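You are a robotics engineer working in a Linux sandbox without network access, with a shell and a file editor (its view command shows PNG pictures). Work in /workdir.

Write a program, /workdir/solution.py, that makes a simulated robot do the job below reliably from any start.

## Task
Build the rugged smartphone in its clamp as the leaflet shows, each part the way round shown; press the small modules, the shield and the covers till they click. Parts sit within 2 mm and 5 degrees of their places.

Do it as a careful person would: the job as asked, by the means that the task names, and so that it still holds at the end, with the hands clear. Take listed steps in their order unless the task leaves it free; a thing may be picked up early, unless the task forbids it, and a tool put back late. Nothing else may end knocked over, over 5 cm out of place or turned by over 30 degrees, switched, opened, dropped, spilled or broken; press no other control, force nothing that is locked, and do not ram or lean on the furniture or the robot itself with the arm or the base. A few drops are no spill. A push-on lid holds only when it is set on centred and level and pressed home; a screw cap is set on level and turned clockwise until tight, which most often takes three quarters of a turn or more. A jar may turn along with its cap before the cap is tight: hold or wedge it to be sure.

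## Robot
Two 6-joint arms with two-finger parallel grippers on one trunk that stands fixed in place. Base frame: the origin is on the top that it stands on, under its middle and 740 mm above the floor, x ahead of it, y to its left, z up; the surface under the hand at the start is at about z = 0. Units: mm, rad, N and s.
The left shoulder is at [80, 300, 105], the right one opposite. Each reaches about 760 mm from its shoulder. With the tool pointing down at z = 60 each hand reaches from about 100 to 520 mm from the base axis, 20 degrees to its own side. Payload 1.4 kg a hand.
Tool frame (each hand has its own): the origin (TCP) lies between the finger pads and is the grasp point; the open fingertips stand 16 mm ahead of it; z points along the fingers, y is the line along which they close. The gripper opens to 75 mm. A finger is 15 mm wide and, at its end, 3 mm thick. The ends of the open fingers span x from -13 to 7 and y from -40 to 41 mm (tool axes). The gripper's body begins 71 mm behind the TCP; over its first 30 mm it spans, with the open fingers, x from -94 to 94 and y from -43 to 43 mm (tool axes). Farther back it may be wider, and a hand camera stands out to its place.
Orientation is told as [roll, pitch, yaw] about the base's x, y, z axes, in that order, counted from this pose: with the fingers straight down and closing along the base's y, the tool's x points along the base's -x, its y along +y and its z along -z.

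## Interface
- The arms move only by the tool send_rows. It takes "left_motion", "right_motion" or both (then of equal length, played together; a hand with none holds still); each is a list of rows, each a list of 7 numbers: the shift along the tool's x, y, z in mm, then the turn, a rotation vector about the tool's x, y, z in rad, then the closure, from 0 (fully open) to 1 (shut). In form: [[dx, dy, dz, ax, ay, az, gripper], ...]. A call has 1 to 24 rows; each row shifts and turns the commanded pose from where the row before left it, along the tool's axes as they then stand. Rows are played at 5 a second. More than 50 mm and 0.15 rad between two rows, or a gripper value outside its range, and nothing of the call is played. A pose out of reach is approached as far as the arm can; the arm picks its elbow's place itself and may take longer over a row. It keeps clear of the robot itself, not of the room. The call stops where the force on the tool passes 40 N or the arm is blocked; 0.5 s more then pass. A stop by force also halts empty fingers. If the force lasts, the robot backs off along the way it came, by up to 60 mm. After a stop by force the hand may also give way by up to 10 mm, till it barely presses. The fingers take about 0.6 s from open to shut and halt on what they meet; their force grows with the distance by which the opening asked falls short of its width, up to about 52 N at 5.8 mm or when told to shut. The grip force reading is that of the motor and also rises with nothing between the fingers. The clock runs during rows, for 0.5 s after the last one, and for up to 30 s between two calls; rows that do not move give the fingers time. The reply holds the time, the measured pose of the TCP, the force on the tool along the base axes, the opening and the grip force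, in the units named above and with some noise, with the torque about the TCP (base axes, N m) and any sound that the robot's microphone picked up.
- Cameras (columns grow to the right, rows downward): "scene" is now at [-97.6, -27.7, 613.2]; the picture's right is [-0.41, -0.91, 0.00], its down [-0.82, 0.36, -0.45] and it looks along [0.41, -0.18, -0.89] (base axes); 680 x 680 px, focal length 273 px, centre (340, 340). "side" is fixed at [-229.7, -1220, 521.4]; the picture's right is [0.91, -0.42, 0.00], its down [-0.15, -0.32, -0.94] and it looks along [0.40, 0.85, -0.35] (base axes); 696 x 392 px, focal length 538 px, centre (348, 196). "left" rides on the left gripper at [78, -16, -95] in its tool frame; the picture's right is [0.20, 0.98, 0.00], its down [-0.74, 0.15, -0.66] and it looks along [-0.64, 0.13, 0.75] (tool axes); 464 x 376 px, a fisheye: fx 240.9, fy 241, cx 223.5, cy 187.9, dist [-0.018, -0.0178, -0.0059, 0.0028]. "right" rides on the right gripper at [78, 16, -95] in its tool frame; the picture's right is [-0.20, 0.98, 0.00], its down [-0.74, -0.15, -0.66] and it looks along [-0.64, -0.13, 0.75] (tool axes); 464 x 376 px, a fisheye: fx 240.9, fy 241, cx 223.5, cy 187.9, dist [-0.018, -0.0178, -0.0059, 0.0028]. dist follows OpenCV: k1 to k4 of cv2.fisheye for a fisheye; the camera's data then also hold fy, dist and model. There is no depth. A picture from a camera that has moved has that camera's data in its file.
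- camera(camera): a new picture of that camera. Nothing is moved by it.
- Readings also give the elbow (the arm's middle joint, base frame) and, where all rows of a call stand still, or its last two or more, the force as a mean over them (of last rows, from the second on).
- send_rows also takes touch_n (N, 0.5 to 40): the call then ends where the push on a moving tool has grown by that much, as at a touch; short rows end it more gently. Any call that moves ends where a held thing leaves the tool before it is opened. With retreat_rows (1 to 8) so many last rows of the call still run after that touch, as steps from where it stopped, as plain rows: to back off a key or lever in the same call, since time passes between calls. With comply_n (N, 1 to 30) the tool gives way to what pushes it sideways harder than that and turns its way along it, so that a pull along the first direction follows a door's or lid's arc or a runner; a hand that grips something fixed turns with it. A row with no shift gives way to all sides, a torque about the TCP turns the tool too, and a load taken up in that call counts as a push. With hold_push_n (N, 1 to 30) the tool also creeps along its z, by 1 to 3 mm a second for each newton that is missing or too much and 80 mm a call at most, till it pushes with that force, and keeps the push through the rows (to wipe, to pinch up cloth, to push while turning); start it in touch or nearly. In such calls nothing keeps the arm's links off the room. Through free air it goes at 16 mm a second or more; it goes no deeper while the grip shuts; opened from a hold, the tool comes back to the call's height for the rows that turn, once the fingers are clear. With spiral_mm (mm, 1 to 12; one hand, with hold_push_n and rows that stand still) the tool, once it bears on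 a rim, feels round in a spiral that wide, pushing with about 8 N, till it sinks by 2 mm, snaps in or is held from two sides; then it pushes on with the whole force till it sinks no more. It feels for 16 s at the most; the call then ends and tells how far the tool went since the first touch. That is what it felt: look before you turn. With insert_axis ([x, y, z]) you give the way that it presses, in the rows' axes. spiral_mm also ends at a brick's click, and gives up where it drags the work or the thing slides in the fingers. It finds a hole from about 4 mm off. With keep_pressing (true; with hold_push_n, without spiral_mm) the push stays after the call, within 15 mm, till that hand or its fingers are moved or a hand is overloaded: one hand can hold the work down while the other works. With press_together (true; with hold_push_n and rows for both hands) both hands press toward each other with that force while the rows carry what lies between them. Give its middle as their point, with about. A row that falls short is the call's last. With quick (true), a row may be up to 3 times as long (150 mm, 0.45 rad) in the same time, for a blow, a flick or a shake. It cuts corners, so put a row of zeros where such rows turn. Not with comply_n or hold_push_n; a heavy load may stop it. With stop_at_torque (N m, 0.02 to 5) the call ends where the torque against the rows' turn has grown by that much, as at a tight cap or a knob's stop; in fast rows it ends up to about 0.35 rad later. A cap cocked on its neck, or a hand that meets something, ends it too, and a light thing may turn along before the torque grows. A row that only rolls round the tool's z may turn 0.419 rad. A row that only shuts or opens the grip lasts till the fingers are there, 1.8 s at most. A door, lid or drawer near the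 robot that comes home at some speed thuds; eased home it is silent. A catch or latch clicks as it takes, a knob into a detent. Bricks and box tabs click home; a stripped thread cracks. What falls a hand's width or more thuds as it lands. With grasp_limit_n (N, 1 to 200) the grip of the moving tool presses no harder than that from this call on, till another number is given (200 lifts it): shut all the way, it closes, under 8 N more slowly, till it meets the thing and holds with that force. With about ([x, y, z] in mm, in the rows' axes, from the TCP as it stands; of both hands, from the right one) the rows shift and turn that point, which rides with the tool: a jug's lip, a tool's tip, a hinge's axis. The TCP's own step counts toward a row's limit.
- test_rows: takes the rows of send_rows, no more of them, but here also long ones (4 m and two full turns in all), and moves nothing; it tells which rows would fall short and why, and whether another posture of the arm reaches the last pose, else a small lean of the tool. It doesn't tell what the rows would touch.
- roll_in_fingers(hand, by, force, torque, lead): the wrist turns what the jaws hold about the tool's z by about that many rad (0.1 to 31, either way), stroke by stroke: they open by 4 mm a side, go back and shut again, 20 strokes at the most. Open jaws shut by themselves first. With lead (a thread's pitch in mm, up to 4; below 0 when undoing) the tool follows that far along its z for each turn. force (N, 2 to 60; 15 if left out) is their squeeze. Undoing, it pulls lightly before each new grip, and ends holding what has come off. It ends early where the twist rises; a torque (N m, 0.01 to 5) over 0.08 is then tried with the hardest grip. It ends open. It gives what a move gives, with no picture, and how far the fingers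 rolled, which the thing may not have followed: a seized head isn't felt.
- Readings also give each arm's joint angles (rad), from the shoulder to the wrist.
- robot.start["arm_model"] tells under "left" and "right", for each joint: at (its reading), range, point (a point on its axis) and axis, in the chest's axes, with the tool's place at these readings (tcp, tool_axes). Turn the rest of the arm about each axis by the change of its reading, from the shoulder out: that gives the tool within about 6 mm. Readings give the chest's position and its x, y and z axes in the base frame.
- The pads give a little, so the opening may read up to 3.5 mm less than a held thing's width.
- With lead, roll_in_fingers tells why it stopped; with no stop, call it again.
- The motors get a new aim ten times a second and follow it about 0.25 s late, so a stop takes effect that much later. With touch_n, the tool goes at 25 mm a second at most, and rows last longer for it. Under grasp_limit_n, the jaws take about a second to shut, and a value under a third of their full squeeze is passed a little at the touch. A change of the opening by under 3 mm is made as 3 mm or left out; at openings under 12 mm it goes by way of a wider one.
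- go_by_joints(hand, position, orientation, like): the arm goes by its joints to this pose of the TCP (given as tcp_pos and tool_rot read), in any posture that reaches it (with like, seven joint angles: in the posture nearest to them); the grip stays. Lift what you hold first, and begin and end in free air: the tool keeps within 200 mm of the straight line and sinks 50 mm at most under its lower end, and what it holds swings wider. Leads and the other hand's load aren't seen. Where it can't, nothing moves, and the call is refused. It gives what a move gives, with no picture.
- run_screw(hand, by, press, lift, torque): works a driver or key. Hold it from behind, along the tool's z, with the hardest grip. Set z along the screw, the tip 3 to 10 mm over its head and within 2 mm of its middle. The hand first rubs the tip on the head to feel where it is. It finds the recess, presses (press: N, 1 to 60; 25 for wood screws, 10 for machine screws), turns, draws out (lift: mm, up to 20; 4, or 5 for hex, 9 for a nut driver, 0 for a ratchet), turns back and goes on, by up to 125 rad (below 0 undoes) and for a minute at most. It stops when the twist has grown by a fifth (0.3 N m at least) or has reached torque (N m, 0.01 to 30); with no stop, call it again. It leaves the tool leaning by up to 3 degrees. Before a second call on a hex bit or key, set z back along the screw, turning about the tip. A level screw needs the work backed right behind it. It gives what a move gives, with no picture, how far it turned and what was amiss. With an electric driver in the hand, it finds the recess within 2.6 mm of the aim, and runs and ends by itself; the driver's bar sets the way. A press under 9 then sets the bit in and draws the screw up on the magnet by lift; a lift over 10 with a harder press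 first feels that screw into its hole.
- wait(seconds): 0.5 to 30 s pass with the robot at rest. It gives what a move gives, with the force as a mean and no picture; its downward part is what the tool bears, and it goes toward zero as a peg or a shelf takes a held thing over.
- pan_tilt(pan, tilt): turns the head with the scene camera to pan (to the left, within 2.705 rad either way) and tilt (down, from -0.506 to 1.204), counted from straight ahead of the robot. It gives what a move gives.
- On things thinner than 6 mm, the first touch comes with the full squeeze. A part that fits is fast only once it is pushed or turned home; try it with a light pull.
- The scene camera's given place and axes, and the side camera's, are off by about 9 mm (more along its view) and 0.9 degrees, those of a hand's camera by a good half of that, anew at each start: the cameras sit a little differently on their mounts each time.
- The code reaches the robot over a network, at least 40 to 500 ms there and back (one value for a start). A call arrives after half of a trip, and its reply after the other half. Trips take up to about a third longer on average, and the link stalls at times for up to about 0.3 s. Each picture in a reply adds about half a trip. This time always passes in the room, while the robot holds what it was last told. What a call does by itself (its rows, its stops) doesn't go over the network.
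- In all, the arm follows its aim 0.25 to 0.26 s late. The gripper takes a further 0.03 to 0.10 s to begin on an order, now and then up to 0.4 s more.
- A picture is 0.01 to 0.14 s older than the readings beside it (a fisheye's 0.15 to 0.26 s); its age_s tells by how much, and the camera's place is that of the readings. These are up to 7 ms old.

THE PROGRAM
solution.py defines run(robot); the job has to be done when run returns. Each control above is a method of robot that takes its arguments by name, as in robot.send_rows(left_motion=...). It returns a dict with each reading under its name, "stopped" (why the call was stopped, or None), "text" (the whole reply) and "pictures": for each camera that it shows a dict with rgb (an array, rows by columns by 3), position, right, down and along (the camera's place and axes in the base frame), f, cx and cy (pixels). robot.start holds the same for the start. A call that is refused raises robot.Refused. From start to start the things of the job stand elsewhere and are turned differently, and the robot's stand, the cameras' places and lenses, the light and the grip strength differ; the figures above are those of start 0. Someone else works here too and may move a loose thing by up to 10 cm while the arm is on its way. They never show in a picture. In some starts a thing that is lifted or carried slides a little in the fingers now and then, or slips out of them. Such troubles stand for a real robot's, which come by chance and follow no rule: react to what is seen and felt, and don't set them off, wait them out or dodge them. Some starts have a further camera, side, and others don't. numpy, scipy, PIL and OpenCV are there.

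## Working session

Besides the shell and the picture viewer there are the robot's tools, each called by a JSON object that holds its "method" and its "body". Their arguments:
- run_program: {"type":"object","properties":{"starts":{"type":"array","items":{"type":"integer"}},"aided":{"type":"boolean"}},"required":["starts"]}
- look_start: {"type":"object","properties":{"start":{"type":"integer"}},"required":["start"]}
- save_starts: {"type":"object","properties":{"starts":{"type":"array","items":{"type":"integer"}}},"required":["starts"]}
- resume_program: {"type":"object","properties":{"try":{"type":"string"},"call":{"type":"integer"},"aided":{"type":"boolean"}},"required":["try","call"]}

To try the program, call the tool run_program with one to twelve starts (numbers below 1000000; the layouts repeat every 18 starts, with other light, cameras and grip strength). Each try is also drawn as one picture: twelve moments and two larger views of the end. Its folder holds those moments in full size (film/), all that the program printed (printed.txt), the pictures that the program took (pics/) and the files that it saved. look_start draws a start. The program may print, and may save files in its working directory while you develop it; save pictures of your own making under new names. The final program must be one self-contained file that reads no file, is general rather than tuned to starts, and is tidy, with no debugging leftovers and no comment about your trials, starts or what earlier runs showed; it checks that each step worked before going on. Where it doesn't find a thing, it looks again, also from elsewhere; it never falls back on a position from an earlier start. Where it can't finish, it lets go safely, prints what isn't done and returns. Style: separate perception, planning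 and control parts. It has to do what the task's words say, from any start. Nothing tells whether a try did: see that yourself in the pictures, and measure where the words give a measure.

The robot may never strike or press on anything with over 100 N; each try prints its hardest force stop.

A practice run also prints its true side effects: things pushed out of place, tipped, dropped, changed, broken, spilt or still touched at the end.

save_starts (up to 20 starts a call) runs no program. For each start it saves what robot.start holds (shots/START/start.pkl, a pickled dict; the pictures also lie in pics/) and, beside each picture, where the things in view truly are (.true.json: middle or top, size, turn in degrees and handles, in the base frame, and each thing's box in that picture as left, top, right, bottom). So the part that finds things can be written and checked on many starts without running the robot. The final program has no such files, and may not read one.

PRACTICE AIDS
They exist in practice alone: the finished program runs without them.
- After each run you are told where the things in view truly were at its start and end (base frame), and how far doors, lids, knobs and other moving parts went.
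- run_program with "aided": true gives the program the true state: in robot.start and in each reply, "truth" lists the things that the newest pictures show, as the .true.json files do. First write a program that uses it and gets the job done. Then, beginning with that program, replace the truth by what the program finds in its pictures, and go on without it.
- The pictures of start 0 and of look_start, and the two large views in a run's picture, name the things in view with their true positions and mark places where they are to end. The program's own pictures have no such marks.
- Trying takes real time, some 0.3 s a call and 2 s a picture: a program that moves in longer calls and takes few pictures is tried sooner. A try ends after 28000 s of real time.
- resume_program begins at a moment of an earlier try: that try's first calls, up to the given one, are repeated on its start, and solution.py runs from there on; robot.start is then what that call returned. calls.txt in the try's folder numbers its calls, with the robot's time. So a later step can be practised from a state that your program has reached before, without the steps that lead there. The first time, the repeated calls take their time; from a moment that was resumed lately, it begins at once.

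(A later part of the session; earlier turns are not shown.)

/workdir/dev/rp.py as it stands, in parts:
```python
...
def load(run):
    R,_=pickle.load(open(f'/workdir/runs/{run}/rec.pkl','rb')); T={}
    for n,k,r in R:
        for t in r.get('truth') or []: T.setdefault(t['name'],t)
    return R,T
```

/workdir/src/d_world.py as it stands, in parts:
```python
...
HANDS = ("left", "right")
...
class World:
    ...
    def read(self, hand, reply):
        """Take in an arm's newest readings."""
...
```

```bash
cd /workdir && cat src/g_plan.py src/h_hand.py
```

```text
# ======================================================================================
# Planning: what is in the way, how to take a part, and how to get there
# ======================================================================================

TIP = np.array([1.5, 0.0, 16.0])
TIP_HALF_WIDTH = 5.0
TRAVEL_HEIGHT = 62.0
PICK_PLAY = 6.0
TILTS = (0.0, -0.12, -0.24, -0.36, -0.48, 0.15, 0.3, 0.45)
FINGER_POINTS = np.array([section[corner] + across * (section[corner + 1] - section[corner])
                          for section in [FINGER[i] + share * (FINGER[i + 1] - FINGER[i])
                                          for i, shares in ((0, (0, 0.2, 0.45, 0.7)), (1, (0, 0.3, 0.6, 1))) for share in shares]
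                          for corner in (0, 2) for across in (0, 0.5, 1)]
                         + [(x, y, TIP[2]) for x in (-3.5, 1.5, 6.5) for y in (0, 2.6)])
BODY_POINTS = np.array([(-52, 0, -108), (0, 0, -108), (58, 0, -105), (-44, 0, -145)])


def tip_of(tool):
    return moved(tool, TIP)


def tool_at(tip, yaw, tilt=0.0):
    """The tool with its fingertips at a point; a tilt below zero lowers the camera's side."""
    return pose(tip, rotation((0, 0, yaw)) @ rotation((0, tilt, 0)) @ DOWN) @ pose(-TIP)


def parked(hand):
    side = 1 if hand == "left" else -1
    return tool_at((266, side * 441, 120), side * 0.6)


class Hold:
    """One way of holding a part: tool is the tool's pose in the part's frame."""

    def __init__(self, hand, grip, quarter, tilt):
        self.hand, self.tilt, self.side = hand, tilt, (hand, grip[0], quarter)
        _, x, y, self.width, self.height = grip
        self.tool = tool_at((x, y, self.height + TIP_HALF_WIDTH * abs(np.sin(tilt))), quarter * np.pi / 2, tilt)

    def centred(self, in_tool):
        """A part's pose in the tool's frame, once the shutting fingers have squared and centred it."""
        middle = moved(in_tool, tip_of(self.tool))
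        turn = np.cross(in_tool[:3, :3] @ self.tool[:3, 1], (0, 1, 0))
        return shifted(screw(turn, middle, 1.0) @ in_tool, (0, -middle[1], 0))


def holds_of(grips):
    return [Hold(hand, grip, quarter, tilt) for hand in HANDS for grip in grips
            for quarter in ((1, 3) if grip[0] == "x" else (0, 2)) for tilt in TILTS]


class Room:
    """Everything that a hand has to keep clear of while the other is parked, as boxes with margins."""

    def __init__(self, world, hand, without=None):
        self.world, self.hand, self.chain = world, hand, world.chains[hand]
        boxes = [(pose((0, 0, 400)), (22, 22, 400), 12), (pose(), (45, 45, 25), 4)]
        if world.leaflet is not None:
            phone, sheet = world.where("phone"), world.leaflet @ pose(axes=rotation((0, LEAFLET_LEAN, 0)))
            boxes += [(sheet @ pose((90, 0, LEAFLET_HEIGHT / 2 - 20)), (90, LEAFLET_WIDTH / 2 + 3, LEAFLET_HEIGHT / 2 + 20), 7),
                      (world.leaflet @ pose((96, 0, 0)), (96, LEAFLET_WIDTH / 2, 5), 4),
                      (phone, (123, 43.5, 7), 1.5), (phone @ pose((114, 0, 0)), (10, 9, 23), 2)]
            boxes += [(phone @ pose((side * 89, 0, 0)), (7, 27, 18), 0.5) for side in (1, -1)]
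            boxes += [(phone @ pose((side * 80.75, 0, 0)), (1.5, 39, 22), 0) for side in (1, -1)]
            boxes += [(phone @ pose((0, side * 37.55, 0)), (82, 1.5, 22), 0) for side in (1, -1)]
        for name in world.things():
            if name in PARTS and name != without and world.holder[name] not in HANDS:
                place = world.where(name)
                boxes += [(place @ pose((points.min(0) + points.max(0)) / 2), np.ptp(points, axis=0) / 2, 0 if world.holder[name] else 2)
                          for points, _, _ in SOLIDS[name] if np.ptp(points[:, 2]) > 0.5]
        for arm, chain in world.chains.items():
            foot = pose(chain.points[0] * (1, 1, 0))
            boxes += [(foot, (38, 100, 8), 4), (foot, (36, 36, 145), 3)]
            if arm != hand:
                tool, joints, _ = chain.forward(chain.solve(parked(arm)))
                boxes += [(pose(centre), (42, 42, 42), 15)
                          for centre in np.vstack([self._arm_points(joints, 1), moved(tool, BODY_POINTS), tool[:3, 3]])]
        self.frames = np.array([inverse(box[0])[:3] for box in boxes])
        self.halves, self.margins = np.array([box[1] for box in boxes]), np.array([box[2] for box in boxes])

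    @staticmethod
    def _arm_points(joints, first):
        return np.array([joints[i] + share * (joints[i + 1] - joints[i]) for i in range(first, 3) for share in (0.33, 0.67, 1)]
                        + [joints[4]])

    def distance(self, points, radii=0.0):
        """How far balls are from the nearest box, beyond its margin."""
        outside = np.abs(self.frames[:, :, :3] @ points.T + self.frames[:, :, 3:]) - self.halves[:, :, None]
        distance = np.linalg.norm(np.maximum(outside, 0), axis=1) + np.minimum(outside.max(1), 0)
        return (distance - self.margins[:, None] - radii).min(0)

    def around_fingers(self, tool, gap):
        finger = FINGER_POINTS + (0, gap / 2, 0)
        return self.distance(moved(tool, np.vstack([finger, finger * (1, -1, 1)]))).min()

    def around_arm(self, tool, margin=0.04):
        """The room around the gripper's body and the arm; below zero also if the pose is out of reach."""
        angles = self.world.angles_for(self.hand, tool)
        if self.chain.margin(angles) < margin:
            return -50.0
        joints = self.chain.forward(angles)[1]
        balls = np.vstack([moved(tool, BODY_POINTS), self._arm_points(joints, 2)[1:]])
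        upper_arm = joints[1] + np.linspace(0, 0.6, 4)[:, None] * (joints[2] - joints[1])
        own = np.linalg.norm(balls[:4, None] - upper_arm, axis=2).min() - 80
        return min(self.distance(balls, 42).min(), own, balls[:, 2].min() - 50)

    def eased(self, tool, margin=0.06):
        """The pose, leaning about the fingertips as far as the wrist needs."""
        for _ in range(8):
            angles = self.world.angles_for(self.hand, tool)
            excess = 0.15 if angles is None else angles[3] - self.chain.limits[3, 1] + margin
            if excess <= 0:
                break
            tip = tip_of(tool)
            tool = screw(unit(np.cross(tip - self.chain.points[0], UP)), tip, min(excess + 0.005, 0.3)) @ tool
        return tool

    def _leg(self, start, end):
        """Poses along a straight line between two poses, kept off the arm's own foot."""
        foot = self.chain.points[0] * (1, 1, 0)
        tips, facing = [tip_of(start) - foot, tip_of(end) - foot], []
        for tip, tool in zip(tips, (start, end)):
            local = rotation((0, 0, -np.arctan2(tip[1], tip[0]))) @ tool[:3, :3] @ DOWN
            yaw = np.arctan2(local[1, 0] - local[0, 1], local[0, 0] + local[1, 1])
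            facing.append(np.r_[yaw, rotation_vector(local @ rotation((0, 0, -yaw)))])
        radii = [np.hypot(*tip[:2]) for tip in tips]
        count = int(max(np.linalg.norm(tips[1] - tips[0]) / 35, np.abs(facing[1] - facing[0]).max() / 0.14)) + 1
        poses = []
        for share in np.arange(1, count + 1) / count:
            tip, turn = tips[0] + share * (tips[1] - tips[0]), facing[0] + share * (facing[1] - facing[0])
            least = min(radii[0] + 900 * share, radii[1] + 900 * (1 - share), 240, max(radii))
            tip[:2] *= max(1, least / np.hypot(*tip[:2]))
            axes = rotation((0, 0, np.arctan2(tip[1], tip[0]))) @ rotation(turn[1:]) @ rotation((0, 0, turn[0])) @ DOWN
            poses.append(self.eased(pose(tip + foot, axes) @ pose(-TIP), 0.06 if share < 1 else 0.02))
        return poses

    def route(self, start, end, gap):
        """Poses from one pose to another: up, across by the way with the most room, and down."""
        high = [self.eased(shifted(tool, UP * max(TRAVEL_HEIGHT - tip_of(tool)[2], 0))) for tool in (start, end)]
        foot, best = self.chain.points[0] * (1, 1, 0), None
        stops = [None] + [tool_at(foot + (radius * np.cos(heading), radius * np.sin(heading), TRAVEL_HEIGHT + 15), heading)
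                          for radius in (270, 210, 330) for heading in (0, -0.5, 0.5, -0.9, 0.9)]
        for stop in stops:
            poses = self._leg(*high) if stop is None else self._leg(high[0], stop) + self._leg(stop, high[1])
            room = min(min(self.around_arm(tool, 0.0), self.around_fingers(tool, gap)) for tool in poses)
            if best is None or room > best[0] + 1:
                best = room, poses
            if room > 0:
                break
        rise = [self.eased(shifted(start, UP * lift), 0.02) for lift in (12, 25) if lift < tip_of(high[0])[2] - tip_of(start)[2]]
        return rise + high[:1] + best[1] + [end]

    def cost(self, tool, gap, slack=0.0):
        """How awkward it is to work at a pose; infinite if it can't be done."""
        arm = self.around_arm(tool, 0.07 - 0.015 * slack)
        fingers = self.around_fingers(tool, gap) if arm > -2 * slack else -np.inf
        if fingers < -slack or self.around_arm(self.eased(shifted(tool, UP * (TRAVEL_HEIGHT - tip_of(tool)[2])))) < -2 * slack:
            return np.inf
        angles, tilt = self.world.angles_for(self.hand, tool), np.arccos(min(-tool[2, 2], 1.0))
        return (3 * tilt ** 2 + 0.3 * tilt + 2 * max(0.15 - self.chain.margin(angles), 0) + 0.25 * max(2.5 - fingers, 0)
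                + 0.02 * max(10 - arm, 0) + 2.5 * max(1.1 - self.chain.bend(angles), 0) ** 2)


class Move:
    """A hold, and where the part goes with it: a place in the phone's frame, or a spot on the table."""

    def __init__(self, part, hold, place=None, spot=None):
        self.part, self.hold, self.place, self.spot = part, hold, place, spot


class Planner:
    """Chooses holds, spots on the table and points of view."""

    def __init__(self, world):
        self.world, self.setbacks, self.views = world, collections.Counter(), []
        self.cells = grid(330, 840, 30, 0).reshape(-1, 3) + (330, 0, 0)
        reach = np.min([np.hypot(*(self.cells - chain.points[0])[:, :2].T) for chain in world.chains.values()], 0)
        self.cells = self.cells[(reach > 70) & (reach < 600)]

    def _rooms(self, part):
        return {hand: Room(self.world, hand, part.name) for hand in HANDS}

    def _takings(self, part, rooms, holds):
        """The costs of the holds with which a part can be taken from where it lies."""
        lying, play = levelled(self.world.where(part.name)), 2 if self.world.holder[part.name] else PICK_PLAY
        for slack in (0.0, 1.5):
            costs = {hold: rooms[hold.hand].cost(lying @ hold.tool, hold.width + play, slack) for hold in holds}
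            costs = {hold: cost + 0.4 * self.setbacks[part.name, hold.side] for hold, cost in costs.items() if cost < np.inf}
            if costs:
                break
        return costs

    def _seatings(self, part, rooms, holds):
        """For each hold with which a part can go into the phone, the cost and the place."""
        phone, found = self.world.where("phone"), {}
        for slack in (0.0, 1.0):
            for hold, place in itertools.product(holds, part.places):
                cost = 1.5 * rooms[hold.hand].cost(phone @ place @ hold.tool, hold.width, slack)
                if cost < found.get(hold, (np.inf,))[0]:
                    found[hold] = cost, place
            if found:
                break
        return {hold: (cost + 0.4 * self.setbacks[part.name, hold.side], place) for hold, (cost, place) in found.items()}

    @staticmethod
    def _best_few(costs):
        best = {}
        for hold in sorted(costs, key=costs.get):
            best.setdefault(hold.side, hold)
        return {hold: costs[hold] for hold in list(best.values())[:4]}

    def _detour(self, part, rooms, takings, seatings):
        """The cost of the best way by a free spot on the table, the hold that takes the part there, and the spot."""
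        takings, seatings = self._best_few(takings), self._best_few(seatings)
        spots = grid(170, 480, 30, 0).reshape(-1, 3) + (290, 0, 0)
        spots = spots[rooms["left"].distance(spots + 4 * UP) > part.radius + 14]
        effort = sum(np.linalg.norm(spots - self.world.where(name)[:3, 3], axis=1) for name in (part.name, "phone")) / 1500
        for hand in {next(iter(holds)).hand for holds in (takings, seatings) if holds}:
            effort += np.maximum(np.abs(np.hypot(*(spots - self.world.chains[hand].points[0])[:, :2].T) - 290) - 50, 0) / 200
        best = np.inf, None, None
        for rank, index in enumerate(np.argsort(effort)[:60]):
            for yaw in np.arange(12) * np.pi / 6:
                spot = flat_pose(*spots[index, :2], yaw)
                there, hold = min(((cost + rooms[hold.hand].cost(spot @ hold.tool, hold.width + 2 * PICK_PLAY), hold)
                                   for hold, cost in takings.items()), key=lambda item: item[0])
                if there < best[0]:
                    there += min((cost + rooms[each.hand].cost(spot @ each.tool, each.width + 2 * PICK_PLAY)
                                  for each, cost in seatings.items()), default=0)
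                    best = min(best, (there, hold, spot), key=lambda item: item[0])
            if best[0] < min(takings.values()) + min(seatings.values(), default=0) + 0.2 + 0.05 * rank:
                break
        return best

    def next_move(self, part):
        """The next move toward a part's place; None if there is none."""
        rooms, holds = self._rooms(part), holds_of(part.grips)
        takings, seatings = self._takings(part, rooms, holds), self._seatings(part, rooms, holds)
        if not takings:
            return self._clearing(part)
        direct = {hold: takings[hold] + seatings[hold][0] for hold in takings if hold in seatings}
        hold, seating_costs = min(direct, key=direct.get, default=None), {hold: cost for hold, (cost, _) in seatings.items()}
        toll = 0.7 * (1 + self.setbacks[part.name, "detour"])
        if seatings and direct.get(hold, np.inf) > min(takings.values()) + min(seating_costs.values()) + toll:
            cost, carrying, spot = self._detour(part, rooms, takings, seating_costs)
            NOTE("detour", cost, direct.get(hold))
            if cost + toll < direct.get(hold, np.inf):
                return Move(part, carrying, spot=spot)
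        NOTE("direct", direct.get(hold))
        return hold and Move(part, hold, place=seatings[hold][1])

    def _clearing(self, part):
        """A move that takes a neighbour out of the way of a part."""
        world = self.world
        gaps = {other: apart(world.where(other.name), world.where(part.name))[0] - other.radius - part.radius
                for other in PARTS.values() if other is not part and other.name in world.things() and not world.holder[other.name]}
        for other in sorted(gaps, key=gaps.get):
            rooms = self._rooms(other)
            takings = self._takings(other, rooms, holds_of(other.grips)) if gaps[other] < 25 else None
            _, hold, spot = self._detour(other, rooms, takings, {}) if takings else (0, None, None)
            if hold:
                return Move(other, hold, spot=spot)
        return None

    def spot_for(self, part, hold):
        """A free spot for a part that is in the hand; None if there is none."""
        rooms = self._rooms(part)
        seatings = {each: cost for each, (cost, _) in self._seatings(part, rooms, holds_of(part.grips)).items()}
        return self._detour(part, rooms, {hold: 0.0}, seatings)[2]

    def pressing(self, part, working):
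        """The hold with which shut fingertips press on a part's top; None if there is none."""
        _, x, y, _, _ = part.grips[0]
        rooms, lying = self._rooms(part), levelled(self.world.where(part.name))
        costs = {hold: rooms[hold.hand].cost(lying @ hold.tool, 0, 0.5) + 0.5 * (hold.hand != working)
                 + 0.1 * apart(lying @ hold.tool, self.world.where(hold.hand))[1] + 0.3 * self.setbacks[part.name, "press", hold.side]
                 for hold in holds_of([(axis, x, y, 0, part.size[2]) for axis in "xy"])}
        hold = min(costs, key=costs.get)
        return hold if costs[hold] < np.inf else None

    def phone_views(self, hand):
        """Poses from which a hand's camera sees the phone from several sides."""
        phone, foot = self.world.where("phone")[:3, 3] * (1, 1, 0), self.world.chains[hand].points[0] * (1, 1, 0)
        for turn, ahead, height, tilt in ((0, 20, 105, 0), (0.9, 6, 75, 0), (-0.9, 6, 75, 0), (0, 0, 60, -0.3)):
            yaw = np.arctan2(*(phone - foot)[1::-1]) + turn
            span = phone + ahead * np.array([np.cos(yaw), np.sin(yaw), 0]) - foot
            yield tool_at(foot + unit(span) * min(np.linalg.norm(span), 480) + height * UP, yaw, tilt)

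    def prepare_views(self, lenses, scenery):
        """Work out which cells of the table the cameras show from the poses that the hands can take."""
        for hand in HANDS:
            room, mount, lens = Room(self.world, hand), self.world.values[hand, "mount"], lenses[hand]
            foot, fingers = room.chain.points[0] * (1, 1, 0), (Shape(finger_solids(0)), inverse(mount))
            for radius, heading, turn in itertools.product((190, 280, 370, 440), np.arange(-100, 101, 25) * DEG, (0, -1.1, 1.1, -1.9, 1.9)):
                tool = room.eased(tool_at(foot + (radius * np.cos(heading), radius * np.sin(heading), 110), heading + turn))
                if min(room.around_arm(tool), room.around_fingers(tool, 0)) > 8:
                    camera = inverse(tool @ mount)
                    cells = moved(camera, self.cells)
                    shown = lens.inside(lens.project(cells), 30) & (np.linalg.norm(cells, axis=1) < 350)
                    shown &= ~hidden([fingers] + [(shape, camera @ place) for shape, place in scenery], cells)
                    self.views.append((hand, tool, shown))

    def search_views(self, centre, spread, working):
        """Hands and poses that show the table around a point; each place comes up again from elsewhere."""
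        interest, views = np.exp(-np.hypot(*(self.cells - centre)[:, :2].T) / spread) + 0.002, list(self.views)
        while views:
            tips = {hand: tip_of(self.world.where(hand)) for hand in HANDS}
            worth = [interest[shown].sum() * (1 if hand == working else 0.5) / (600 + np.linalg.norm(tip_of(tool) - tips[hand]))
                     for hand, tool, shown in views]
            working, tool, shown = views.pop(int(np.argmax(worth)))
            interest[shown] *= 0.08
            yield working, tool
# ======================================================================================
# Control: one hand
# ======================================================================================

FULL_GAP = 75.0
STIFFNESS = 0.55
STILL = np.zeros(6)


class Hand:
    """Moves a hand to true poses. command is the pose that the motors were last told."""

    def __init__(self, robot, world, name):
        self.robot, self.world, self.name = robot, world, name
        self.command, self.closure, self.reply = world.postures[name].tool, 0.0, robot.start

    def tool(self):
        return self.world.where(self.name)

    def gap(self):
        return self.world.gaps[self.name]

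    def push(self):
        """The force with which the tool bears down."""
        return self.reply[self.name + "_contact_force"][2]

    def send(self, rows, **options):
        """Play twists from the commanded pose on; tells whether all of them were played."""
        for first in range(0, len(rows), 24):
            batch = rows[first:first + 24]
            self.reply = self.robot.send_rows(
                **{self.name + "_motion": [[*map(float, row), self.closure] for row in batch]}, **options)
            self.world.read(self.name, self.reply)
            self.world.sounds += re.findall("snap|pop", str(self.reply.get("heard")))
            CALL(self, batch, options)
            if self.reply["stopped"] or "out of reach" in self.reply["text"]:
                self.command = self.world.postures[self.name].tool
                return False
            for row in batch:
                self.command = self.command @ from_twist(row)
        return True

    def play(self, commands, step=45.0, **options):
        rows, before = [], self.command
        for command in commands:
            twist = to_twist(inverse(before) @ command)
            count = int(max(np.linalg.norm(twist[:3]) / step, np.linalg.norm(twist[3:]) / 0.145)) + 1
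            between = [before @ from_twist(twist * i / count) for i in range(count + 1)]
            rows += [to_twist(inverse(a) @ b) for a, b in zip(between, between[1:])]
            before = command
        return self.send(rows, **options)

    def shift(self, vector, **options):
        return self.play([shifted(self.command, vector)], **options)

    def follow(self, poses, **options):
        """Go through true poses, as far as the model of the arm's errors tells."""
        chain = self.world.chains[self.name]
        angles = [self.world.angles_for(self.name, tool) for tool in poses]
        return self.play([chain.forward(each)[0] for each in angles if each is not None], **options)

    def nudge(self, target, gain=1.0):
        """Move the command by what the tool lacks of a true pose."""
        return self.play([self.command @ from_twist(gain * to_twist(inverse(self.tool()) @ target))], 20.0)

    def miss(self, target):
        """How far the fingertips are from a pose: sideways, upward and in angle."""
        error = tip_of(self.tool()) - tip_of(target)
        return np.hypot(*error[:2]), error[2], apart(target, self.tool())[1]

    def settle(self, target, sideways, upward, turn=0.015, tries=12):
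        """Nudge the hand, whose joints stick and jump, till it is near enough to a true pose."""
        for attempt in range(tries):
            aside, above, turned = self.miss(target)
            if aside <= sideways and abs(above) <= upward and turned <= turn:
                return True
            if not self.nudge(target, max(0.8 ** attempt, 0.6)):
                break
        return False

    def touch_down(self):
        """Go down till the tool doesn't follow any more."""
        for _ in range(4):
            height = tip_of(self.tool())[2]
            if not self.shift(-6 * UP) or height - tip_of(self.tool())[2] < 3 or self.push() > 5:
                break

    def feel_in(self):
        """Let the robot feel a part into its place and push it home; tells whether it felt it go in."""
        self.send([STILL] * 2, hold_push_n=12, spiral_mm=2.5, insert_axis=list(map(float, self.command[:3, :3].T @ -UP)))
        if self.reply["stopped"]:
            return True
        for _ in range(4):
            if self.push() > 3:
                self.shift(0.7 * UP * self.push() / STIFFNESS)
        self.command = self.world.postures[self.name].tool
        return False

    def ease_in(self, target):
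        """Bear lightly on the rim of a part's place, and nudge the part toward it till it drops in."""
        self.nudge(shifted(target, -2 * UP))
        for _ in range(8):
            error = tip_of(target) - tip_of(self.tool())
            if error[2] > -0.3:
                break
            if not self.shift(error * (1, 1, 0) - UP * (self.push() < 2.5)):
                break

    def relax(self):
        """Command the pose that the tool has, so that it pushes on nothing."""
        self.play([self.world.postures[self.name].tool])

    def set_gap(self, gap, **options):
        self.closure = float(np.clip(1 - gap / FULL_GAP, 0, 1))
        return self.send([STILL], **options)
```

```bash
cd /workdir && cat src/i_job.py dev/hooks.py; cat dev/sm.sh dev/lg.sh dev/vw.py
```

```text
# ======================================================================================
# Control: the job
# ======================================================================================


class Setback(Exception):
    """A step didn't work; the job goes on from how things stand."""


class Unfinished(Exception):
    """The job can't go on."""


class Job:
    """One hand works at a time, while the other is parked."""

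    def __init__(self, robot):
        self.robot, self.world, self.working = robot, World(robot.start), None
        self.sight, self.planner = Sight(robot, self.world), Planner(self.world)
        self.hands = {name: Hand(robot, self.world, name) for name in HANDS}
        self.clicked = set()

    # ---- Getting about

    def travel(self, hand, tool, gap=None):
        if self.working not in (None, hand):
            self.park(self.working)
        self.working = hand
        if gap is not None:
            hand.closure = 1 - min(gap, FULL_GAP) / FULL_GAP
        for _ in range(3):
            room = Room(self.world, hand.name)
            route = room.route(hand.tool(), room.eased(tool, 0.02), max(gap or 0, hand.gap()))
            arrived = hand.follow(route + route[-1:])
            self.check_grip(hand)
            if arrived:
                return
        raise Setback("the way is blocked")

    def park(self, hand):
        self.working = hand
        self.travel(hand, parked(hand.name))
        self.working = None

    def rise(self, hand, height):
        room = Room(self.world, hand.name)
        hand.follow([room.eased(shifted(hand.tool(), UP * height), 0.02)], step=20.0)

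    # ---- Looking

    def find_clamp(self):
        """Find the phone with the head's camera, turning the head if need be."""
        for pan, tilt in ((None, None), (0.0, 1.05), (0.5, 1.05), (-0.5, 1.05), (0.0, 0.8)):
            if pan is not None:
                self.robot.pan_tilt(pan=pan, tilt=tilt)
            picture = self.sight.take("scene")
            likeness, place = find_phone(picture, picture.pose)
            NOTE("phone", likeness, place[:2, 3])
            if likeness > 0.45:
                self.world.set("phone", place, on_table(15, 0.04))
                self.world.leaflet = find_leaflet([(picture, picture.pose)], place)
                return picture
        raise Unfinished("the phone in its clamp was not found")

    def get_bearings(self):
        """Find the phone and the leaflet, and learn the errors of the arms and cameras from views of the phone."""
        world, sight = self.world, self.sight
        lenses = {name: Picture(self.robot.start["pictures"][name], name) for name in HANDS}
        for name, hand in self.hands.items():
            sight.measure(lenses[name], name, 0.4)
            self.park(hand)
        overview, views = self.find_clamp(), []
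        for name, hand in self.hands.items():
            for tool in self.planner.phone_views(name):
                self.travel(hand, tool)
                if "phone" in sight.look(name):
                    views.append((sight.picture, inverse(world.expect(sight.picture, "phone")[0])))
        if len(views) < 2:
            raise Unfinished("the phone could not be made out from near by")
        sight.measure(overview, "phone", 0.3)
        views.append((overview, inverse(world.expect(overview, "phone")[0])))
        phone = world.where("phone")
        world.leaflet = find_leaflet([(picture, phone @ camera) for picture, camera in views], phone)
        sight.scenery = scenery(world.leaflet, world.chains)
        self.planner.prepare_views(lenses, sight.scenery)

    def search(self, names, centre, spread, limit):
        """Look over the table, first around a point, till the parts are found; tells whether they are."""
        views = self.planner.search_views(centre, spread, self.working and self.working.name)
        for name, tool in itertools.islice(views, limit):
            self.travel(self.hands[name], tool, 0)
            self.sight.look(name)
            if set(names) <= set(self.world.things()):
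                return True
        return False

    def find_again(self, part):
        known = part.name in self.world.values
        centre = self.world.where(part.name if known else "phone")[:3, 3]
        if known:
            self.world.set(part.name, flat_pose(*centre[:2]), on_table(50, 1))
            self.world.lost.add(part.name)
        if not self.search([part.name], centre, 70 if known else 400, 30):
            raise Unfinished(f"the {part.name} was not found")

    # ---- Handling a part

    def held_by(self, hand):
        return next((PARTS[name] for name in self.world.things() if self.world.holder[name] == hand.name), None)

    def check_grip(self, hand):
        part = self.held_by(hand)
        if part and hand.gap() < 4:
            self.world.hand_over(part.name, None)
            self.world.lost.add(part.name)
            self.rise(hand, 15)
            raise Setback(f"the {part.name} slipped out of the fingers")

    def watch(self, hand, part):
        """Measure a part in the hand, and what is around it."""
        self.check_grip(hand)
        self.world.loosen(part.name, [0.15, 0.15, 0.15, 0.008, 0.008, 0.005])
        return part.name in self.sight.look(hand.name, part.name)

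    def approach(self, move):
        """Bring the open fingers over a part; tells whether it still lies as the move needs it."""
        world, name, hold, hand = self.world, move.part.name, move.hold, self.hands[move.hold.hand]
        before = world.where(name)
        self.travel(hand, shifted(levelled(before) @ hold.tool, 35 * UP), hold.width + 12)
        if name not in self.sight.look(hand.name, name, anew=True):
            raise Setback(f"the {name} is not where it was")
        shift, turn = apart(before, world.where(name))
        room, tool = Room(world, hand.name, name), levelled(world.where(name)) @ hold.tool
        least = hold.width + (2 if world.holder[name] else PICK_PLAY)
        if turn > 0.2 or shift > 12 or (shift > 1.5 and room.cost(tool, least) == np.inf):
            return False
        gaps = np.arange(min(hold.width + 12, FULL_GAP), least, -3)
        gap = next((gap for gap in gaps if room.around_fingers(tool, gap) > 1), least)
        if gap < hand.gap() - 2:
            hand.set_gap(gap)
        return True

    def pick(self, move):
        world, part, hold, hand = self.world, move.part, move.hold, self.hands[move.hold.hand]

        def at(lift):
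            return shifted(levelled(world.where(part.name)) @ hold.tool, UP * lift)

        surface, opening = world.holder[part.name], hand.gap()
        hover = (part.size[2] + 4 - hold.height) + (3 if surface else 0)
        hand.follow([at(hover)], step=20.0)
        if part.name not in self.sight.look(hand.name, part.name):
            raise Setback(f"the {part.name} is not where it was")
        hand.settle(at(hover), 1.0, 2.0)
        hand.settle(at(0), 0.9, 1.5, tries=4)
        self.sight.look(hand.name, part.name)
        if not surface and hold.height < 4.6 and hold.tilt == 0 and part.name != "green main board":
            hand.nudge(at(-hold.height - 6))
            height = tip_of(hand.tool())[2] + 0.1 * max(hand.push(), 0)
            NOTE("touch", height)
            if abs(height) < 2.5:
                world.touch(hand.name, TIP, -0.1 * max(hand.push(), 0), 0.3)
            hand.shift(UP * (hold.height + 6))
        for _ in range(3):
            hand.settle(at(0), min(1.0, (opening - hold.width) / 3), 0.5)
            hand.set_gap(0, grasp_limit_n=part.squeeze)
            if abs(hand.gap() - hold.width + 1.1) > 2.2:
                break
            world.hand_over(part.name, hand.name)
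            world.values[part.name] = hold.centred(world.values[part.name])
            world.loosen(part.name, [0.7, 0.7, 0.15, 0.012, 0.012, 0.04])
            seen = self.watch(hand, part)
            tip = tip_of(inverse(world.values[part.name])) - tip_of(hold.tool)
            NOTE("grip", part.name, tip, hand.gap() - hold.width)
            if seen and np.hypot(*tip[:2]) < 3 and -1.8 < tip[2] < min(part.size[2] - hold.height - 1.8, 2.5):
                self.rise(hand, 20)
                self.watch(hand, part)
                return
            world.hand_over(part.name, surface)
            hand.set_gap(opening)
            world.loosen(part.name, on_table(0.7, 0.03))
            self.sight.look(hand.name, part.name)
        hand.set_gap(opening)
        self.rise(hand, 25)
        world.loosen(part.name, on_table(3, 0.2))
        self.planner.setbacks[part.name, hold.side] += 1
        raise Setback(f"no good grip on the {part.name}")

    def release(self, hand, part, surface):
        """Open as far as there is room, and lift the fingers off."""
        world = self.world
        world.hand_over(part.name, surface)
        width = hand.gap() + 1.1
        room = Room(world, hand.name, part.name).around_fingers(hand.tool(), width)
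        hand.set_gap(width + np.clip(2 * room, 3, 8))
        self.rise(hand, 20)
        world.loosen(part.name, [0.7, 0.7, 0.7, 0.03, 0.03, 0.03])

    def lay_down(self, hand, part, spot):
        world = self.world

        def at(lift):
            return shifted(spot, UP * lift) @ inverse(world.values[part.name])

        self.travel(hand, at(25))
        self.watch(hand, part)
        hand.settle(at(6), 2.0, 2.0)
        hand.nudge(at(0))
        hand.touch_down()
        self.check_grip(hand)
        world.touch(part.name, np.zeros(3), -0.1 * max(hand.push(), 0), 0.7)
        hand.relax()
        self.release(hand, part, None)
        self.sight.lay(part.name)
        self.sight.look(hand.name, part.name)

    def misfit(self, part):
        """How far a part is from its place sideways, and how high its highest corner stands over it."""
        aside, above, lean = part.misfit(inverse(self.world.where("phone")) @ self.world.where(part.name))
        NOTE("misfit", part.name, aside, above, lean / DEG)
        return aside, above + 0.5 * lean * part.radius

    def listen(self, part):
        """Note whether a part has clicked home, or come loose again, since this was last asked."""
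        for sound in self.world.sounds:
            (self.clicked.add if sound == "snap" else self.clicked.discard)(part.name)
        self.world.sounds.clear()
        return part.name in self.clicked

    def insert(self, move):
        """Set the part in the hand into its place; tells whether it went in."""
        world, part, hand = self.world, move.part, self.hands[move.hold.hand]

        def at(lift):
            return shifted(world.where("phone") @ move.place, UP * lift) @ inverse(world.values[part.name])

        self.travel(hand, at(part.depth + 18))
        self.watch(hand, part)
        for attempt in range(5):
            room = Room(world, hand.name, part.name)
            NOTE("room", room.around_fingers(at(0), move.hold.width), room.around_arm(at(0), 0.01))
            if room.around_fingers(at(0), move.hold.width) < -1.5 or room.around_arm(at(0), 0.01) < -5:
                return False
            hand.settle(at(part.depth + 9), 0.8, 1.5)
            self.watch(hand, part)
            entry = part.depth + 2.5
            hand.settle(at(entry), 0.6, 1.0)
            self.watch(hand, part)
            hand.settle(at(entry - 0.5), 0.45, 1.0)
            self.check_grip(hand)
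            world.sounds.clear()
            if part.module and attempt % 2 == 0:
                hand.feel_in()
            else:
                hand.ease_in(at(0))
            if self.listen(part):
                return True
            self.check_grip(hand)
            hand.relax()
            world.loosen(part.name, [0.3, 0.3, 0.5, 0.03, 0.03, 0.015])
            self.watch(hand, part)
            aside, above = self.misfit(part)
            if self.listen(part) or aside < 1.1 and above < 0.8:
                return True
            self.rise(hand, part.depth + 8)
        return False

    def deliver(self, move):
        """Take the part in the hand where the move says, or else back to the table."""
        part, hand = move.part, self.hands[move.hold.hand]
        if move.spot is not None:
            self.planner.setbacks[part.name, "detour"] += 1
            self.lay_down(hand, part, move.spot)
        elif self.insert(move):
            self.release(hand, part, "phone")
            if self.listen(part):
                self.world.set(part.name, move.place, [0.4, 0.4, 0.3, 0.01, 0.01, 0.02], "phone")
            self.sight.look(hand.name, part.name)
        else:
            self.planner.setbacks[part.name, move.hold.side] += 1
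            self.lay_down(hand, part, self.planner.spot_for(part, move.hold))

    def press(self, part):
        """Press on a part that lies in its place with the shut fingertips."""
        world, hold = self.world, self.planner.pressing(part, self.working and self.working.name)
        if not hold:
            raise Unfinished(f"there is no room to press the {part.name}")
        hand = self.hands[hold.hand]
        self.planner.setbacks[part.name, "press", hold.side] += 1
        self.planner.setbacks[part.name, "press"] += 1

        def at(lift):
            return shifted(levelled(world.where(part.name)) @ hold.tool, UP * lift)

        shift, turn = apart(hand.tool(), at(15))
        if hand is self.working and shift < 25 and turn < 0.3:
            hand.set_gap(0)
        else:
            self.travel(hand, at(15), 0)
        hand.settle(at(8), 1.5, 2.0, 0.03)
        self.sight.look(hand.name, part.name)
        for force in (24, 34):
            hand.settle(at(2.5), 0.8, 1.5, 0.03)
            hand.shift(-85 * UP, touch_n=force)
            hand.command = world.postures[hand.name].tool
            self.rise(hand, 6)
            if self.listen(part):
                break
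        self.rise(hand, 14)
        world.loosen(part.name, [0.5, 0.5, 0.7, 0.03, 0.03, 0.02])
        self.sight.look(hand.name, part.name)

    # ---- The steps of the leaflet

    def advance(self, part):
        """Do the next thing that a part needs; tells whether it needs nothing more."""
        world, setbacks = self.world, self.planner.setbacks
        if part.name not in world.things():
            self.find_again(part)
        if world.holder[part.name] == "phone":
            aside, above = self.misfit(part)
            if part.name in self.clicked or not part.clicks and aside < 1.3 and above < 1.0:
                return True
            if part.clicks and aside < 1.5 and above < 2.5 and setbacks[part.name, "press"] < 2:
                self.press(part)
                return False
            setbacks[part.name, "press"] = 0
        move = self.planner.next_move(part)
        if not move:
            raise Unfinished(f"no way was found to handle the {part.name}")
        NOTE("MOVE", move.part.name, move.hold.side, move.hold.tilt, "spot" if move.place is None else "place")
        if self.approach(move):
            self.pick(move)
            self.deliver(move)
        return False

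    def build(self):
        self.get_bearings()
        self.search(PARTS, self.world.where("phone")[:3, 3], 300, 24)
        for part in PARTS.values():
            NOTE("PART", part.name)
            for _ in range(14):
                try:
                    if self.advance(part):
                        break
                except Setback as setback:
                    print(f"Setback: {setback}.")
                    NOTE("SETBACK", setback)
            else:
                raise Unfinished(f"the {part.name} would not go into its place")
            self.world.seated.add(part.name)

    def finish(self):
        if self.working:
            self.park(self.working)


def run(robot):
    job = Job(robot)
    try:
        job.build()
        print("The phone is built.")
    except (Unfinished, Setback, robot.Refused) as reason:
        print(f"Stopped: {reason}. Not done:", ", ".join(name for name in PARTS if name not in job.world.seated))
    job.finish()


import pickle, time, traceback
np.set_printoptions(precision=2,suppress=True,linewidth=200)
LOGF=open('log.txt','w'); REC=[]; VIEWS=[]; JOB=[]
def _f(a):
    if isinstance(a,(float,np.floating)): return '%.2f'%a
    if isinstance(a,(list,tuple)): return '('+' '.join(_f(x) for x in a)+')'
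    return re.sub(r'\s+',' ',str(a)).replace('[ ','[').replace(' ]',']')
def LOG(*a): print(*[x if isinstance(x,str) else _f(x) for x in a],file=LOGF,flush=True)
def TRUE(name):
    t=JOB[0].robot.truth.get(name) if JOB else None
    return '' if not t else 'TRUE %s yaw %s tilt %s z %s'%(t['centre'][:2],t['yaw'],t['tilt'],t.get('foot_top_z'))
def NOTE(*a):
    if a[0]=='look': a=a+('#%d'%(len(REC)-1),)
    if a[0] in('misfit','found','lost'): a=a+(TRUE(a[1]),)
    LOG(*a)
def TRACE(name,fit,good): LOG('    fit %-20s sup %.2f n %d sur %.1f %s'%(name,fit.support,fit.count,fit.surprise,'' if good else 'REJECTED'))
def CALL(hand,rows,options):
    r=hand.reply; h=hand.name
    LOG('  %s t%.1f n%d'%(h[0],r['t'],len(rows)),np.sum(rows,0)[:3],*[k for k in options if k in('spiral_mm','touch_n')],'tip',tip_of(hand.tool()),'F',r[h+'_contact_force'],'gap',r[h+'_finger_gap'],'STOP '+r['stopped'].split('): ')[-1][:60] if r['stopped'] else '','HEARD %s'%r['heard'] if r.get('heard') else '','REACH' if 'out of reach' in r['text'] else '')
class Rec:
    Refused=None
    def __init__(s,robot): s.r=robot; s.start=robot.start; s.Refused=robot.Refused; s.truth={}; s.note(robot.start); REC.append(('start',{},robot.start))
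    def note(s,r):
        for t in r.get('truth') or []: s.truth[t['name']]=t
    def __getattr__(s,n):
        def f(**k):
            r=getattr(s.r,n)(**k); s.note(r); REC.append((n,k,r))
            if n!='send_rows' and r.get('heard'): LOG('HEARD',n,r['heard'])
            return r
        return f
_init,_look,_run=Job.__init__,Sight.look,run
def init(s,r): JOB.append(s); _init(s,r)
def look(s,h,focus=None,anew=False):
    i=len(REC); r=_look(s,h,focus,anew); w=s.world
    VIEWS.append((i,h,str(focus),dict(w.gaps),{n:w.expect(s.picture,n) for n in w.things()+[h]},{n:w.where(n) for n in w.things()+[h]})); return r
Job.__init__,Sight.look=init,look
def run(robot):
    t=time.process_time()
    try: _run(Rec(robot))
    except Exception: LOG(traceback.format_exc()); print(traceback.format_exc()[-700:])
    finally:
        pickle.dump((REC,VIEWS),open('rec.pkl','wb')); print('calls',len(REC),'pics',len(VIEWS),'cpu %.0f'%(time.process_time()-t))
#!/bin/bash
# sm.sh run [from-part]: condensed events
grep -E "^(PART|MOVE|SETBACK|misfit|grip|touch|lost|detour|inspect|ease|press)|HEARD|STOP|spiral|touch_n|Traceback" runs/$1/log.txt | sed -E 's/^  ([lr]) t([0-9.]+) n[0-9]+ \[[^]]*\] ?([a-z_]*) tip [^F]*F (\([^)]*\)) gap [0-9.]+/   \1 \2 \3 \4/; s/misfit [a-z ]+/mf /; s/grip [a-z ]+/grip /; s/inspect [a-z ]+/insp /; s/ +$//; s/\.0([],  ])/\1/g' | awk -v p="PART ${2:-}" 'index($0,p)==1{f=1} f' | cut -c1-${W:-110}
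#!/bin/bash
# lg.sh run partname-prefix [from-pattern]
awk -v p="PART $2" 'index($0,p)==1{f=1;print;next} /^PART /{f=0} f' runs/$1/log.txt | awk -v q="${3:-PART}" '$0~q{g=1} g' | sed -E "s/\[?'stops so far[^']*'\]?//; s/ +/ /g; s/\[ /[/g; s/ \]/]/g" | cut -c1-${W:-170}
# vw.py run half idx idx ... : crops about the fingertips with the model drawn over
exec(open('/workdir/dev/lib.py').read())
R,V=pickle.load(open(f'/workdir/runs/{sys.argv[1]}/rec.pkl','rb')); half=int(sys.argv[2]); want=[int(a) for a in sys.argv[3:]]; ims=[]
for idx,h,tag,gaps,E,Wd in V:
    if idx not in want: continue
    p=Picture(R[idx][2]['pictures'][h],h); B=[(Shape(finger_solids(gaps[h]),True) if n in HANDS else SHAPES[n],E[n][0]) for n in E if n in SHAPES or n==h]
    c=p.project(moved(E[h][0],TIP)).astype(int); S=max(1,160//half); o=overlay(p,B,(c[0]-half,c[1]-half,c[0]+half,c[1]+half),S,1.6)[:2]; o=[a.copy() for a in o]; cv2.putText(o[0],f'{idx} {tag}',(3,14),0,0.5,(0,255,255)); ims+=o
save(tile(ims,4))
```

```bash
cd /workdir && ls runs/015_start0 runs/015_start0/film | head -40; cat runs/015_start0/printed.txt | head -30; grep -c . runs/015_start0/log.txt; cat dev/lib.py; ls dev
```

```text
runs/015_start0:
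calls.txt
film
film.png
log.txt
pics
printed.txt
rec.pkl
solution.py

runs/015_start0/film:
00_0s.png
01_74s.png
02_164s.png
03_324s.png
04_623s.png
05_852s.png
06_1163s.png
07_1590s.png
08_2166s.png
09_2528s.png
10_2956s.png
11_3366s.png
Setback: no good grip on the silver buzzer.
The phone is built.
calls 3207 pics 589 cpu 329
7189
import pickle,sys,os,time,glob
for f in sorted(glob.glob('/workdir/src/[a-y]_*.py')): exec(compile(open(f).read(),f,'exec'))
np.set_printoptions(precision=2,suppress=True,linewidth=200)
def render(pic,bodies,box,S=3,colours=None):
    x0,y0,x1,y1=box
    u,v=np.meshgrid(x0-0.5+(np.arange((x1-x0)*S)+0.5)/S,y0-0.5+(np.arange((y1-y0)*S)+0.5)/S)
    px=np.stack([u,v],-1); lab,col=cast(bodies,pic.rays(px))
    return lab,(pic.paint(col) if colours is None else colours),pic.sample(px)
def bbox(pic,shape,T,m=6):
    uv=pic.project(moved(T,shape.corners)); a=np.maximum(uv.min(0)-m,0).astype(int); b=np.minimum(uv.max(0)+m,pic.size).astype(int); return (*a,*b)
def overlay(pic,bodies,box,S=3,gain=1.3,flip=True):
    lab,col,real=render(pic,bodies,box,S)
    e=(lab!=np.roll(lab,1,0))|(lab!=np.roll(lab,1,1)); o=np.clip(real*gain,0,255); o2=o.copy(); o2[e]=0.5*o2[e]+0.5*np.array([255,255,0])
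    f=(lambda a:a[::-1,::-1,::-1].astype('u1')) if flip else (lambda a:a[...,::-1].astype('u1'))
    return f(o),f(o2),f(np.clip(col[lab]*gain,0,255))
def tile(ims,n,size=None):
    if size: ims=[cv2.resize(a,None,fx=min(size[0]/a.shape[1],size[1]/a.shape[0]),fy=min(size[0]/a.shape[1],size[1]/a.shape[0]),interpolation=cv2.INTER_AREA) for a in ims]
    H=max(a.shape[0] for a in ims);W=max(a.shape[1] for a in ims); r=(len(ims)+n-1)//n; o=np.zeros((r*H,n*W,3),'u1')
    for i,a in enumerate(ims): o[i//n*H:i//n*H+a.shape[0],i%n*W:i%n*W+a.shape[1]]=a
    return o
def save(im,n='z0'): cv2.imwrite(f'/workdir/dev/v/{n}.png',im)
def scatter(x,y,xl,yl,title='',size=(210,190),col=None):
    im=np.full((size[1],size[0],3),255,'u1'); X=lambda v:((np.clip(v,*xl)-xl[0])/(xl[1]-xl[0])*(size[0]-3)+1).astype(int); Y=lambda v:((yl[1]-np.clip(v,*yl))/(yl[1]-yl[0])*(size[1]-3)+1).astype(int)
    im[:,X(np.array(0.))]=200; im[Y(np.array(0.))]=200; im[[0,-1]]=0; im[:,[0,-1]]=0
    for i,(a,b) in enumerate(zip(X(np.asarray(x)),Y(np.asarray(y)))): im[b:b+2,a:a+2]=(200,60,0) if col is None else col[i]
    cv2.putText(im,title,(3,12),0,0.4,(0,0,0)); return im
G.pkl
b_shapes_v2.py
b_shapes_v3.py
ba.py
cam0.py
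cand.pkl
e1.py
e10.py
e2.py
e3.py
e4.py
e5.py
e6.py
e7.py
e8.py
e9.py
fake.py
fing2.pkl
fing3.pkl
gather.py
hooks.py
jx.pkl
jx.py
jx2.py
jx3.py
kin.py
lg.sh
lib.py
mk.sh
mounts.pkl
pat.pkl
ph2.pkl
ph3.pkl
refine.py
rp.py
sfit.py
shapes.py
sheet.py
sm.sh
t.py
t10.py
t11.py
t12.py
t13.py
t14.py
t15.py
t16.py
t17.py
t18.py
t19.py
t2.py
t20.py
t21.py
t22.py
t23.py
t24.py
t25.py
t3.py
t4.py
t5.py
t6.py
t7.py
t8.py
t9.py
truth0.py
v
views
vw.py
xlib.py
```

View /workdir/start0/pics/000_scene.png

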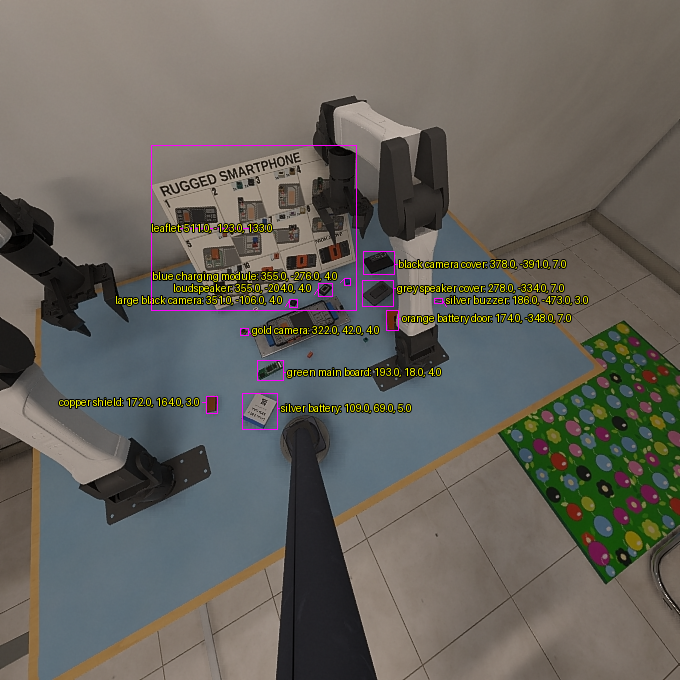

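```bash
cd /workdir && cat > dev/t26.py <<'E'
exec(open('/workdir/dev/lib.py').read())
R,V=pickle.load(open(f'/workdir/runs/{sys.argv[1]}/rec.pkl','rb'))
last={}
for i,(n,k,r) in enumerate(R):
    for t in r.get('truth') or []:
        if t['name'] in sys.argv[2:]:
            c=np.r_[t['centre'],t['yaw']]
            if t['name'] not in last or np.abs(c-last[t['name']]).max()>0.6: print(i,r['t'],t['name'],c,[r[h+'_tcp_pos'] for h in HANDS]); last[t['name']]=c
E
OMP_NUM_THREADS=1 python dev/t26.py 015_start0 leaflet
```

```text
0 0.0 leaflet [ 511. -123.  133.  -91.] [[397.7, 297.1, 113.5], [398.4, -297.0, 120.2]]
102 165.9 leaflet [ 512. -123.  133.  -91.] [[273.9, 441.5, 139.5], [373.5, -2.7, 24.3]]
112 174.0 leaflet [ 513. -124.  133.  -91.] [[273.9, 441.5, 139.5], [373.9, -3.3, 22.7]]
113 174.8 leaflet [ 515. -124.  133.  -92.] [[273.9, 441.5, 139.5], [375.6, -4.0, 20.2]]
117 178.4 leaflet [ 516. -124.  133.  -92.] [[273.9, 441.5, 139.5], [373.5, -5.8, 18.5]]
120 181.3 leaflet [ 517. -125.  133.  -92.] [[273.9, 441.5, 139.5], [374.7, -6.8, 18.2]]
629 760.1 leaflet [ 522. -124.  133.  -91.] [[272.0, 443.1, 135.2], [358.7, -199.0, 14.6]]
```

```bash
cd /workdir && grep -n "t16[0-9]\.\|t17[0-9]\.\|t75[0-9]\.\|t760" runs/015_start0/log.txt | cut -c1-150 | head -60; grep -n "MOVE" runs/015_start0/log.txt | head -5; cat > dev/t27.py <<'E'
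exec(open('/workdir/dev/lib.py').read())
R,V=pickle.load(open(f'/workdir/runs/{sys.argv[1]}/rec.pkl','rb'))
for i in map(int,sys.argv[2:]):
    r=R[i][2]; print(i,R[i][0],r['t'],r['right_tcp_pos'],r['right_tool_rot'],r['right_joint angles'],r['right_contact_force'])
E
OMP_NUM_THREADS=1 python dev/t27.py 015_start0 101 102 113 120 627 628 629
```

```text
283:  r t160.6 n9 [-109.02 10.97 7.78] tip [367.47 -4.21 41.04] F (4.80 4.50 2.50) gap 23.80   
291:  r t162.1 n2 [-0.03 1.43 27.66] tip [372.22 -4.96 15.09] F (3.00 1.80 1.10) gap 23.80   
297:  r t163.3 n1 [1.23 0.43 3.07] tip [370.95 -5.76 9.43] F (-5.70 -5.00 -1.30) gap 23.80   
298:  r t164.2 n1 [-0.87 0.24 -1.81] tip [371.38 -4.48 10.51] F (3.70 2.90 1.20) gap 23.80   
299:  r t165.0 n1 [0.66 -0.74 6.68] tip [371.84 -4.46 8.74] F (2.10 3.30 3.10) gap 23.80   
300:  r t165.9 n1 [0.68 -0.53 3.89] tip [372.16 -4.96 5.81] F (0.60 1.70 3.40) gap 23.80   
301:  r t166.7 n1 [0.42 -0.09 1.24] tip [372.05 -4.97 5.65] F (-1.10 -1.30 2.10) gap 23.80   
302:  r t167.6 n1 [0.32 -0.09 1.08] tip [371.4 -4.64 5.22] F (-1.70 -0.40 3.10) gap 23.80   
308:  r t168.8 n1 [-0.23 -1.37 1.85] tip [371.07 -4.17 5.98] F (-3.70 -1.50 3.20) gap 23.80   
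309:  r t169.7 n1 [-0.12 -0.78 1.77] tip [371.11 -4.37 5.68] F (-7.00 -4.70 3.40) gap 23.80   
310:  r t170.5 n1 [-0.1 -0.52 1.23] tip [371.31 -4.45 5.35] F (-2.10 0.40 5.00) gap 23.80   
311:  r t171.4 n1 [-0.02 -0.41 0.94] tip [371.27 -4.33 5.55] F (-4.20 -2.10 2.70) gap 23.80   
312:  r t172.2 n1 [-0.01 -0.48 1.06] tip [371.27 -4.29 5.5] F (-1.80 1.50 5.30) gap 23.80   
313:  r t173.1 n1 [-0.01 -0.51 1.03] tip [371.27 -4.29 5.32] F (-1.50 2.20 6.10) gap 23.80   
314:  r t174.0 n1 [-0.03 -0.5 0.92] tip [371.79 -4.35 4.77] F (0.50 4.10 6.20) gap 23.80   
315:  r t174.8 n1 [0.22 -0.43 0.56] tip [372.81 -4.31 2.24] F (0.90 3.30 6.00) gap 23.80   
316:  r t175.7 n1 [0.6 -0.33 -1.02] tip [372.54 -4.64 2.73] F (-0.60 2.70 4.40) gap 23.80   
317:  r t176.6 n1 [0.52 -0.17 -0.71] tip [372.62 -4.85 2.58] F (-1.50 1.90 5.00) gap 23.80   
318:  r t177.4 n1 [0.53 -0.04 -0.8] tip [370.15 -6.99 0.34] F (2.80 4.50 4.30) gap 23.80   
319:  r t178.4 n1 [-1.22 0.87 -1.96] tip [370.68 -6.46 0.2] F (2.40 3.90 4.20) gap 23.80   
320:  r t179.8 n1 [0. 0. 0.] tip [371.99 -7.77 -0.08] F (-2.30 -1.70 2.10) gap 10.90   
1731:  r t752.0 n21 [-86.07 15.2 3.08] tip [351.13 -199.6 39.35] F (0.40 -0.90 0.40) gap 47.90   
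1739:  r t753.8 n2 [0.32 -0.38 26.51] tip [350.79 -200.7 14.1] F (0.80 -0.60 0.80) gap 47.90   
1745:  r t755.3 n1 [0.61 0.12 2.04] tip [350.2 -200.64 10.76] F (-3.90 -0.90 0.20) gap 47.90   
1746:  r t756.2 n1 [-0.12 -0.03 7.26] tip [349.82 -201.12 7.11] F (0.40 0.30 2.30) gap 47.90   
1747:  r t757.0 n1 [-0.58 0.15 2.89] tip [349.75 -201.13 6.81] F (-1.70 0.60 4.00) gap 47.90   
1748:  r t757.9 n1 [-0.5 0.1 2.12] tip [349.62 -200.87 6.93] F (-2.00 -0.10 4.50) gap 47.90   
1749:  r t758.8 n1 [-0.48 -0.07 2.06] tip [349.72 -200.85 6.77] F (-2.70 -1.20 6.10) gap 47.90   
1755:  r t760.1 n1 [-0.74 -0.53 13.05] tip [351.61 -199.22 -1.08] F (-7.40 -2.00 7.60) gap 47.90   
79:MOVE large black camera (right x 1) 0.00 place
183:MOVE small teal camera (right x 1) 0.00 place
282:MOVE white earpiece (right x 3) -0.12 place
403:MOVE gold camera (left x 3) 0.00 place
517:MOVE green main board (right x 1) 0.00 place
101 send_rows 165.0 [373.8, -2.8, 27.4] [0.024, -0.128, 0.291] [0.728, 0.707, 0.0, 1.239, 1.068, 1.604, 0.435] [2.1, 3.3, 3.1]
102 send_rows 165.9 [373.5, -2.7, 24.3] [0.021, -0.13, 0.292] [0.73, 0.707, 0.0, 1.253, 1.056, 1.606, 0.435] [0.6, 1.7, 3.4]
113 send_rows 174.8 [375.6, -4.0, 20.2] [0.017, -0.129, 0.286] [0.726, 0.716, 0.0, 1.253, 1.047, 1.611, 0.436] [0.9, 3.3, 6.0]
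120 send_rows 181.3 [374.7, -6.8, 18.2] [0.023, -0.114, 0.286] [0.717, 0.717, 0.0, 1.26, 1.051, 1.597, 0.429] [-3.4, -0.9, 2.9]
627 send_rows 758.8 [356.7, -200.4, 22.5] [0.019, -0.018, 0.553] [0.342, 0.374, 0.0, 1.792, 0.963, 1.55, -0.211] [-2.7, -1.2, 6.1]Traceback (most recent call last):
  File "/workdir/dev/t27.py", line 4, in <module>
    r=R[i][2]; print(i,R[i][0],r['t'],r['right_tcp_pos'],r['right_tool_rot'],r['right_joint angles'],r['right_contact_force'])
                               ~^^^^^
KeyError: 't'
```

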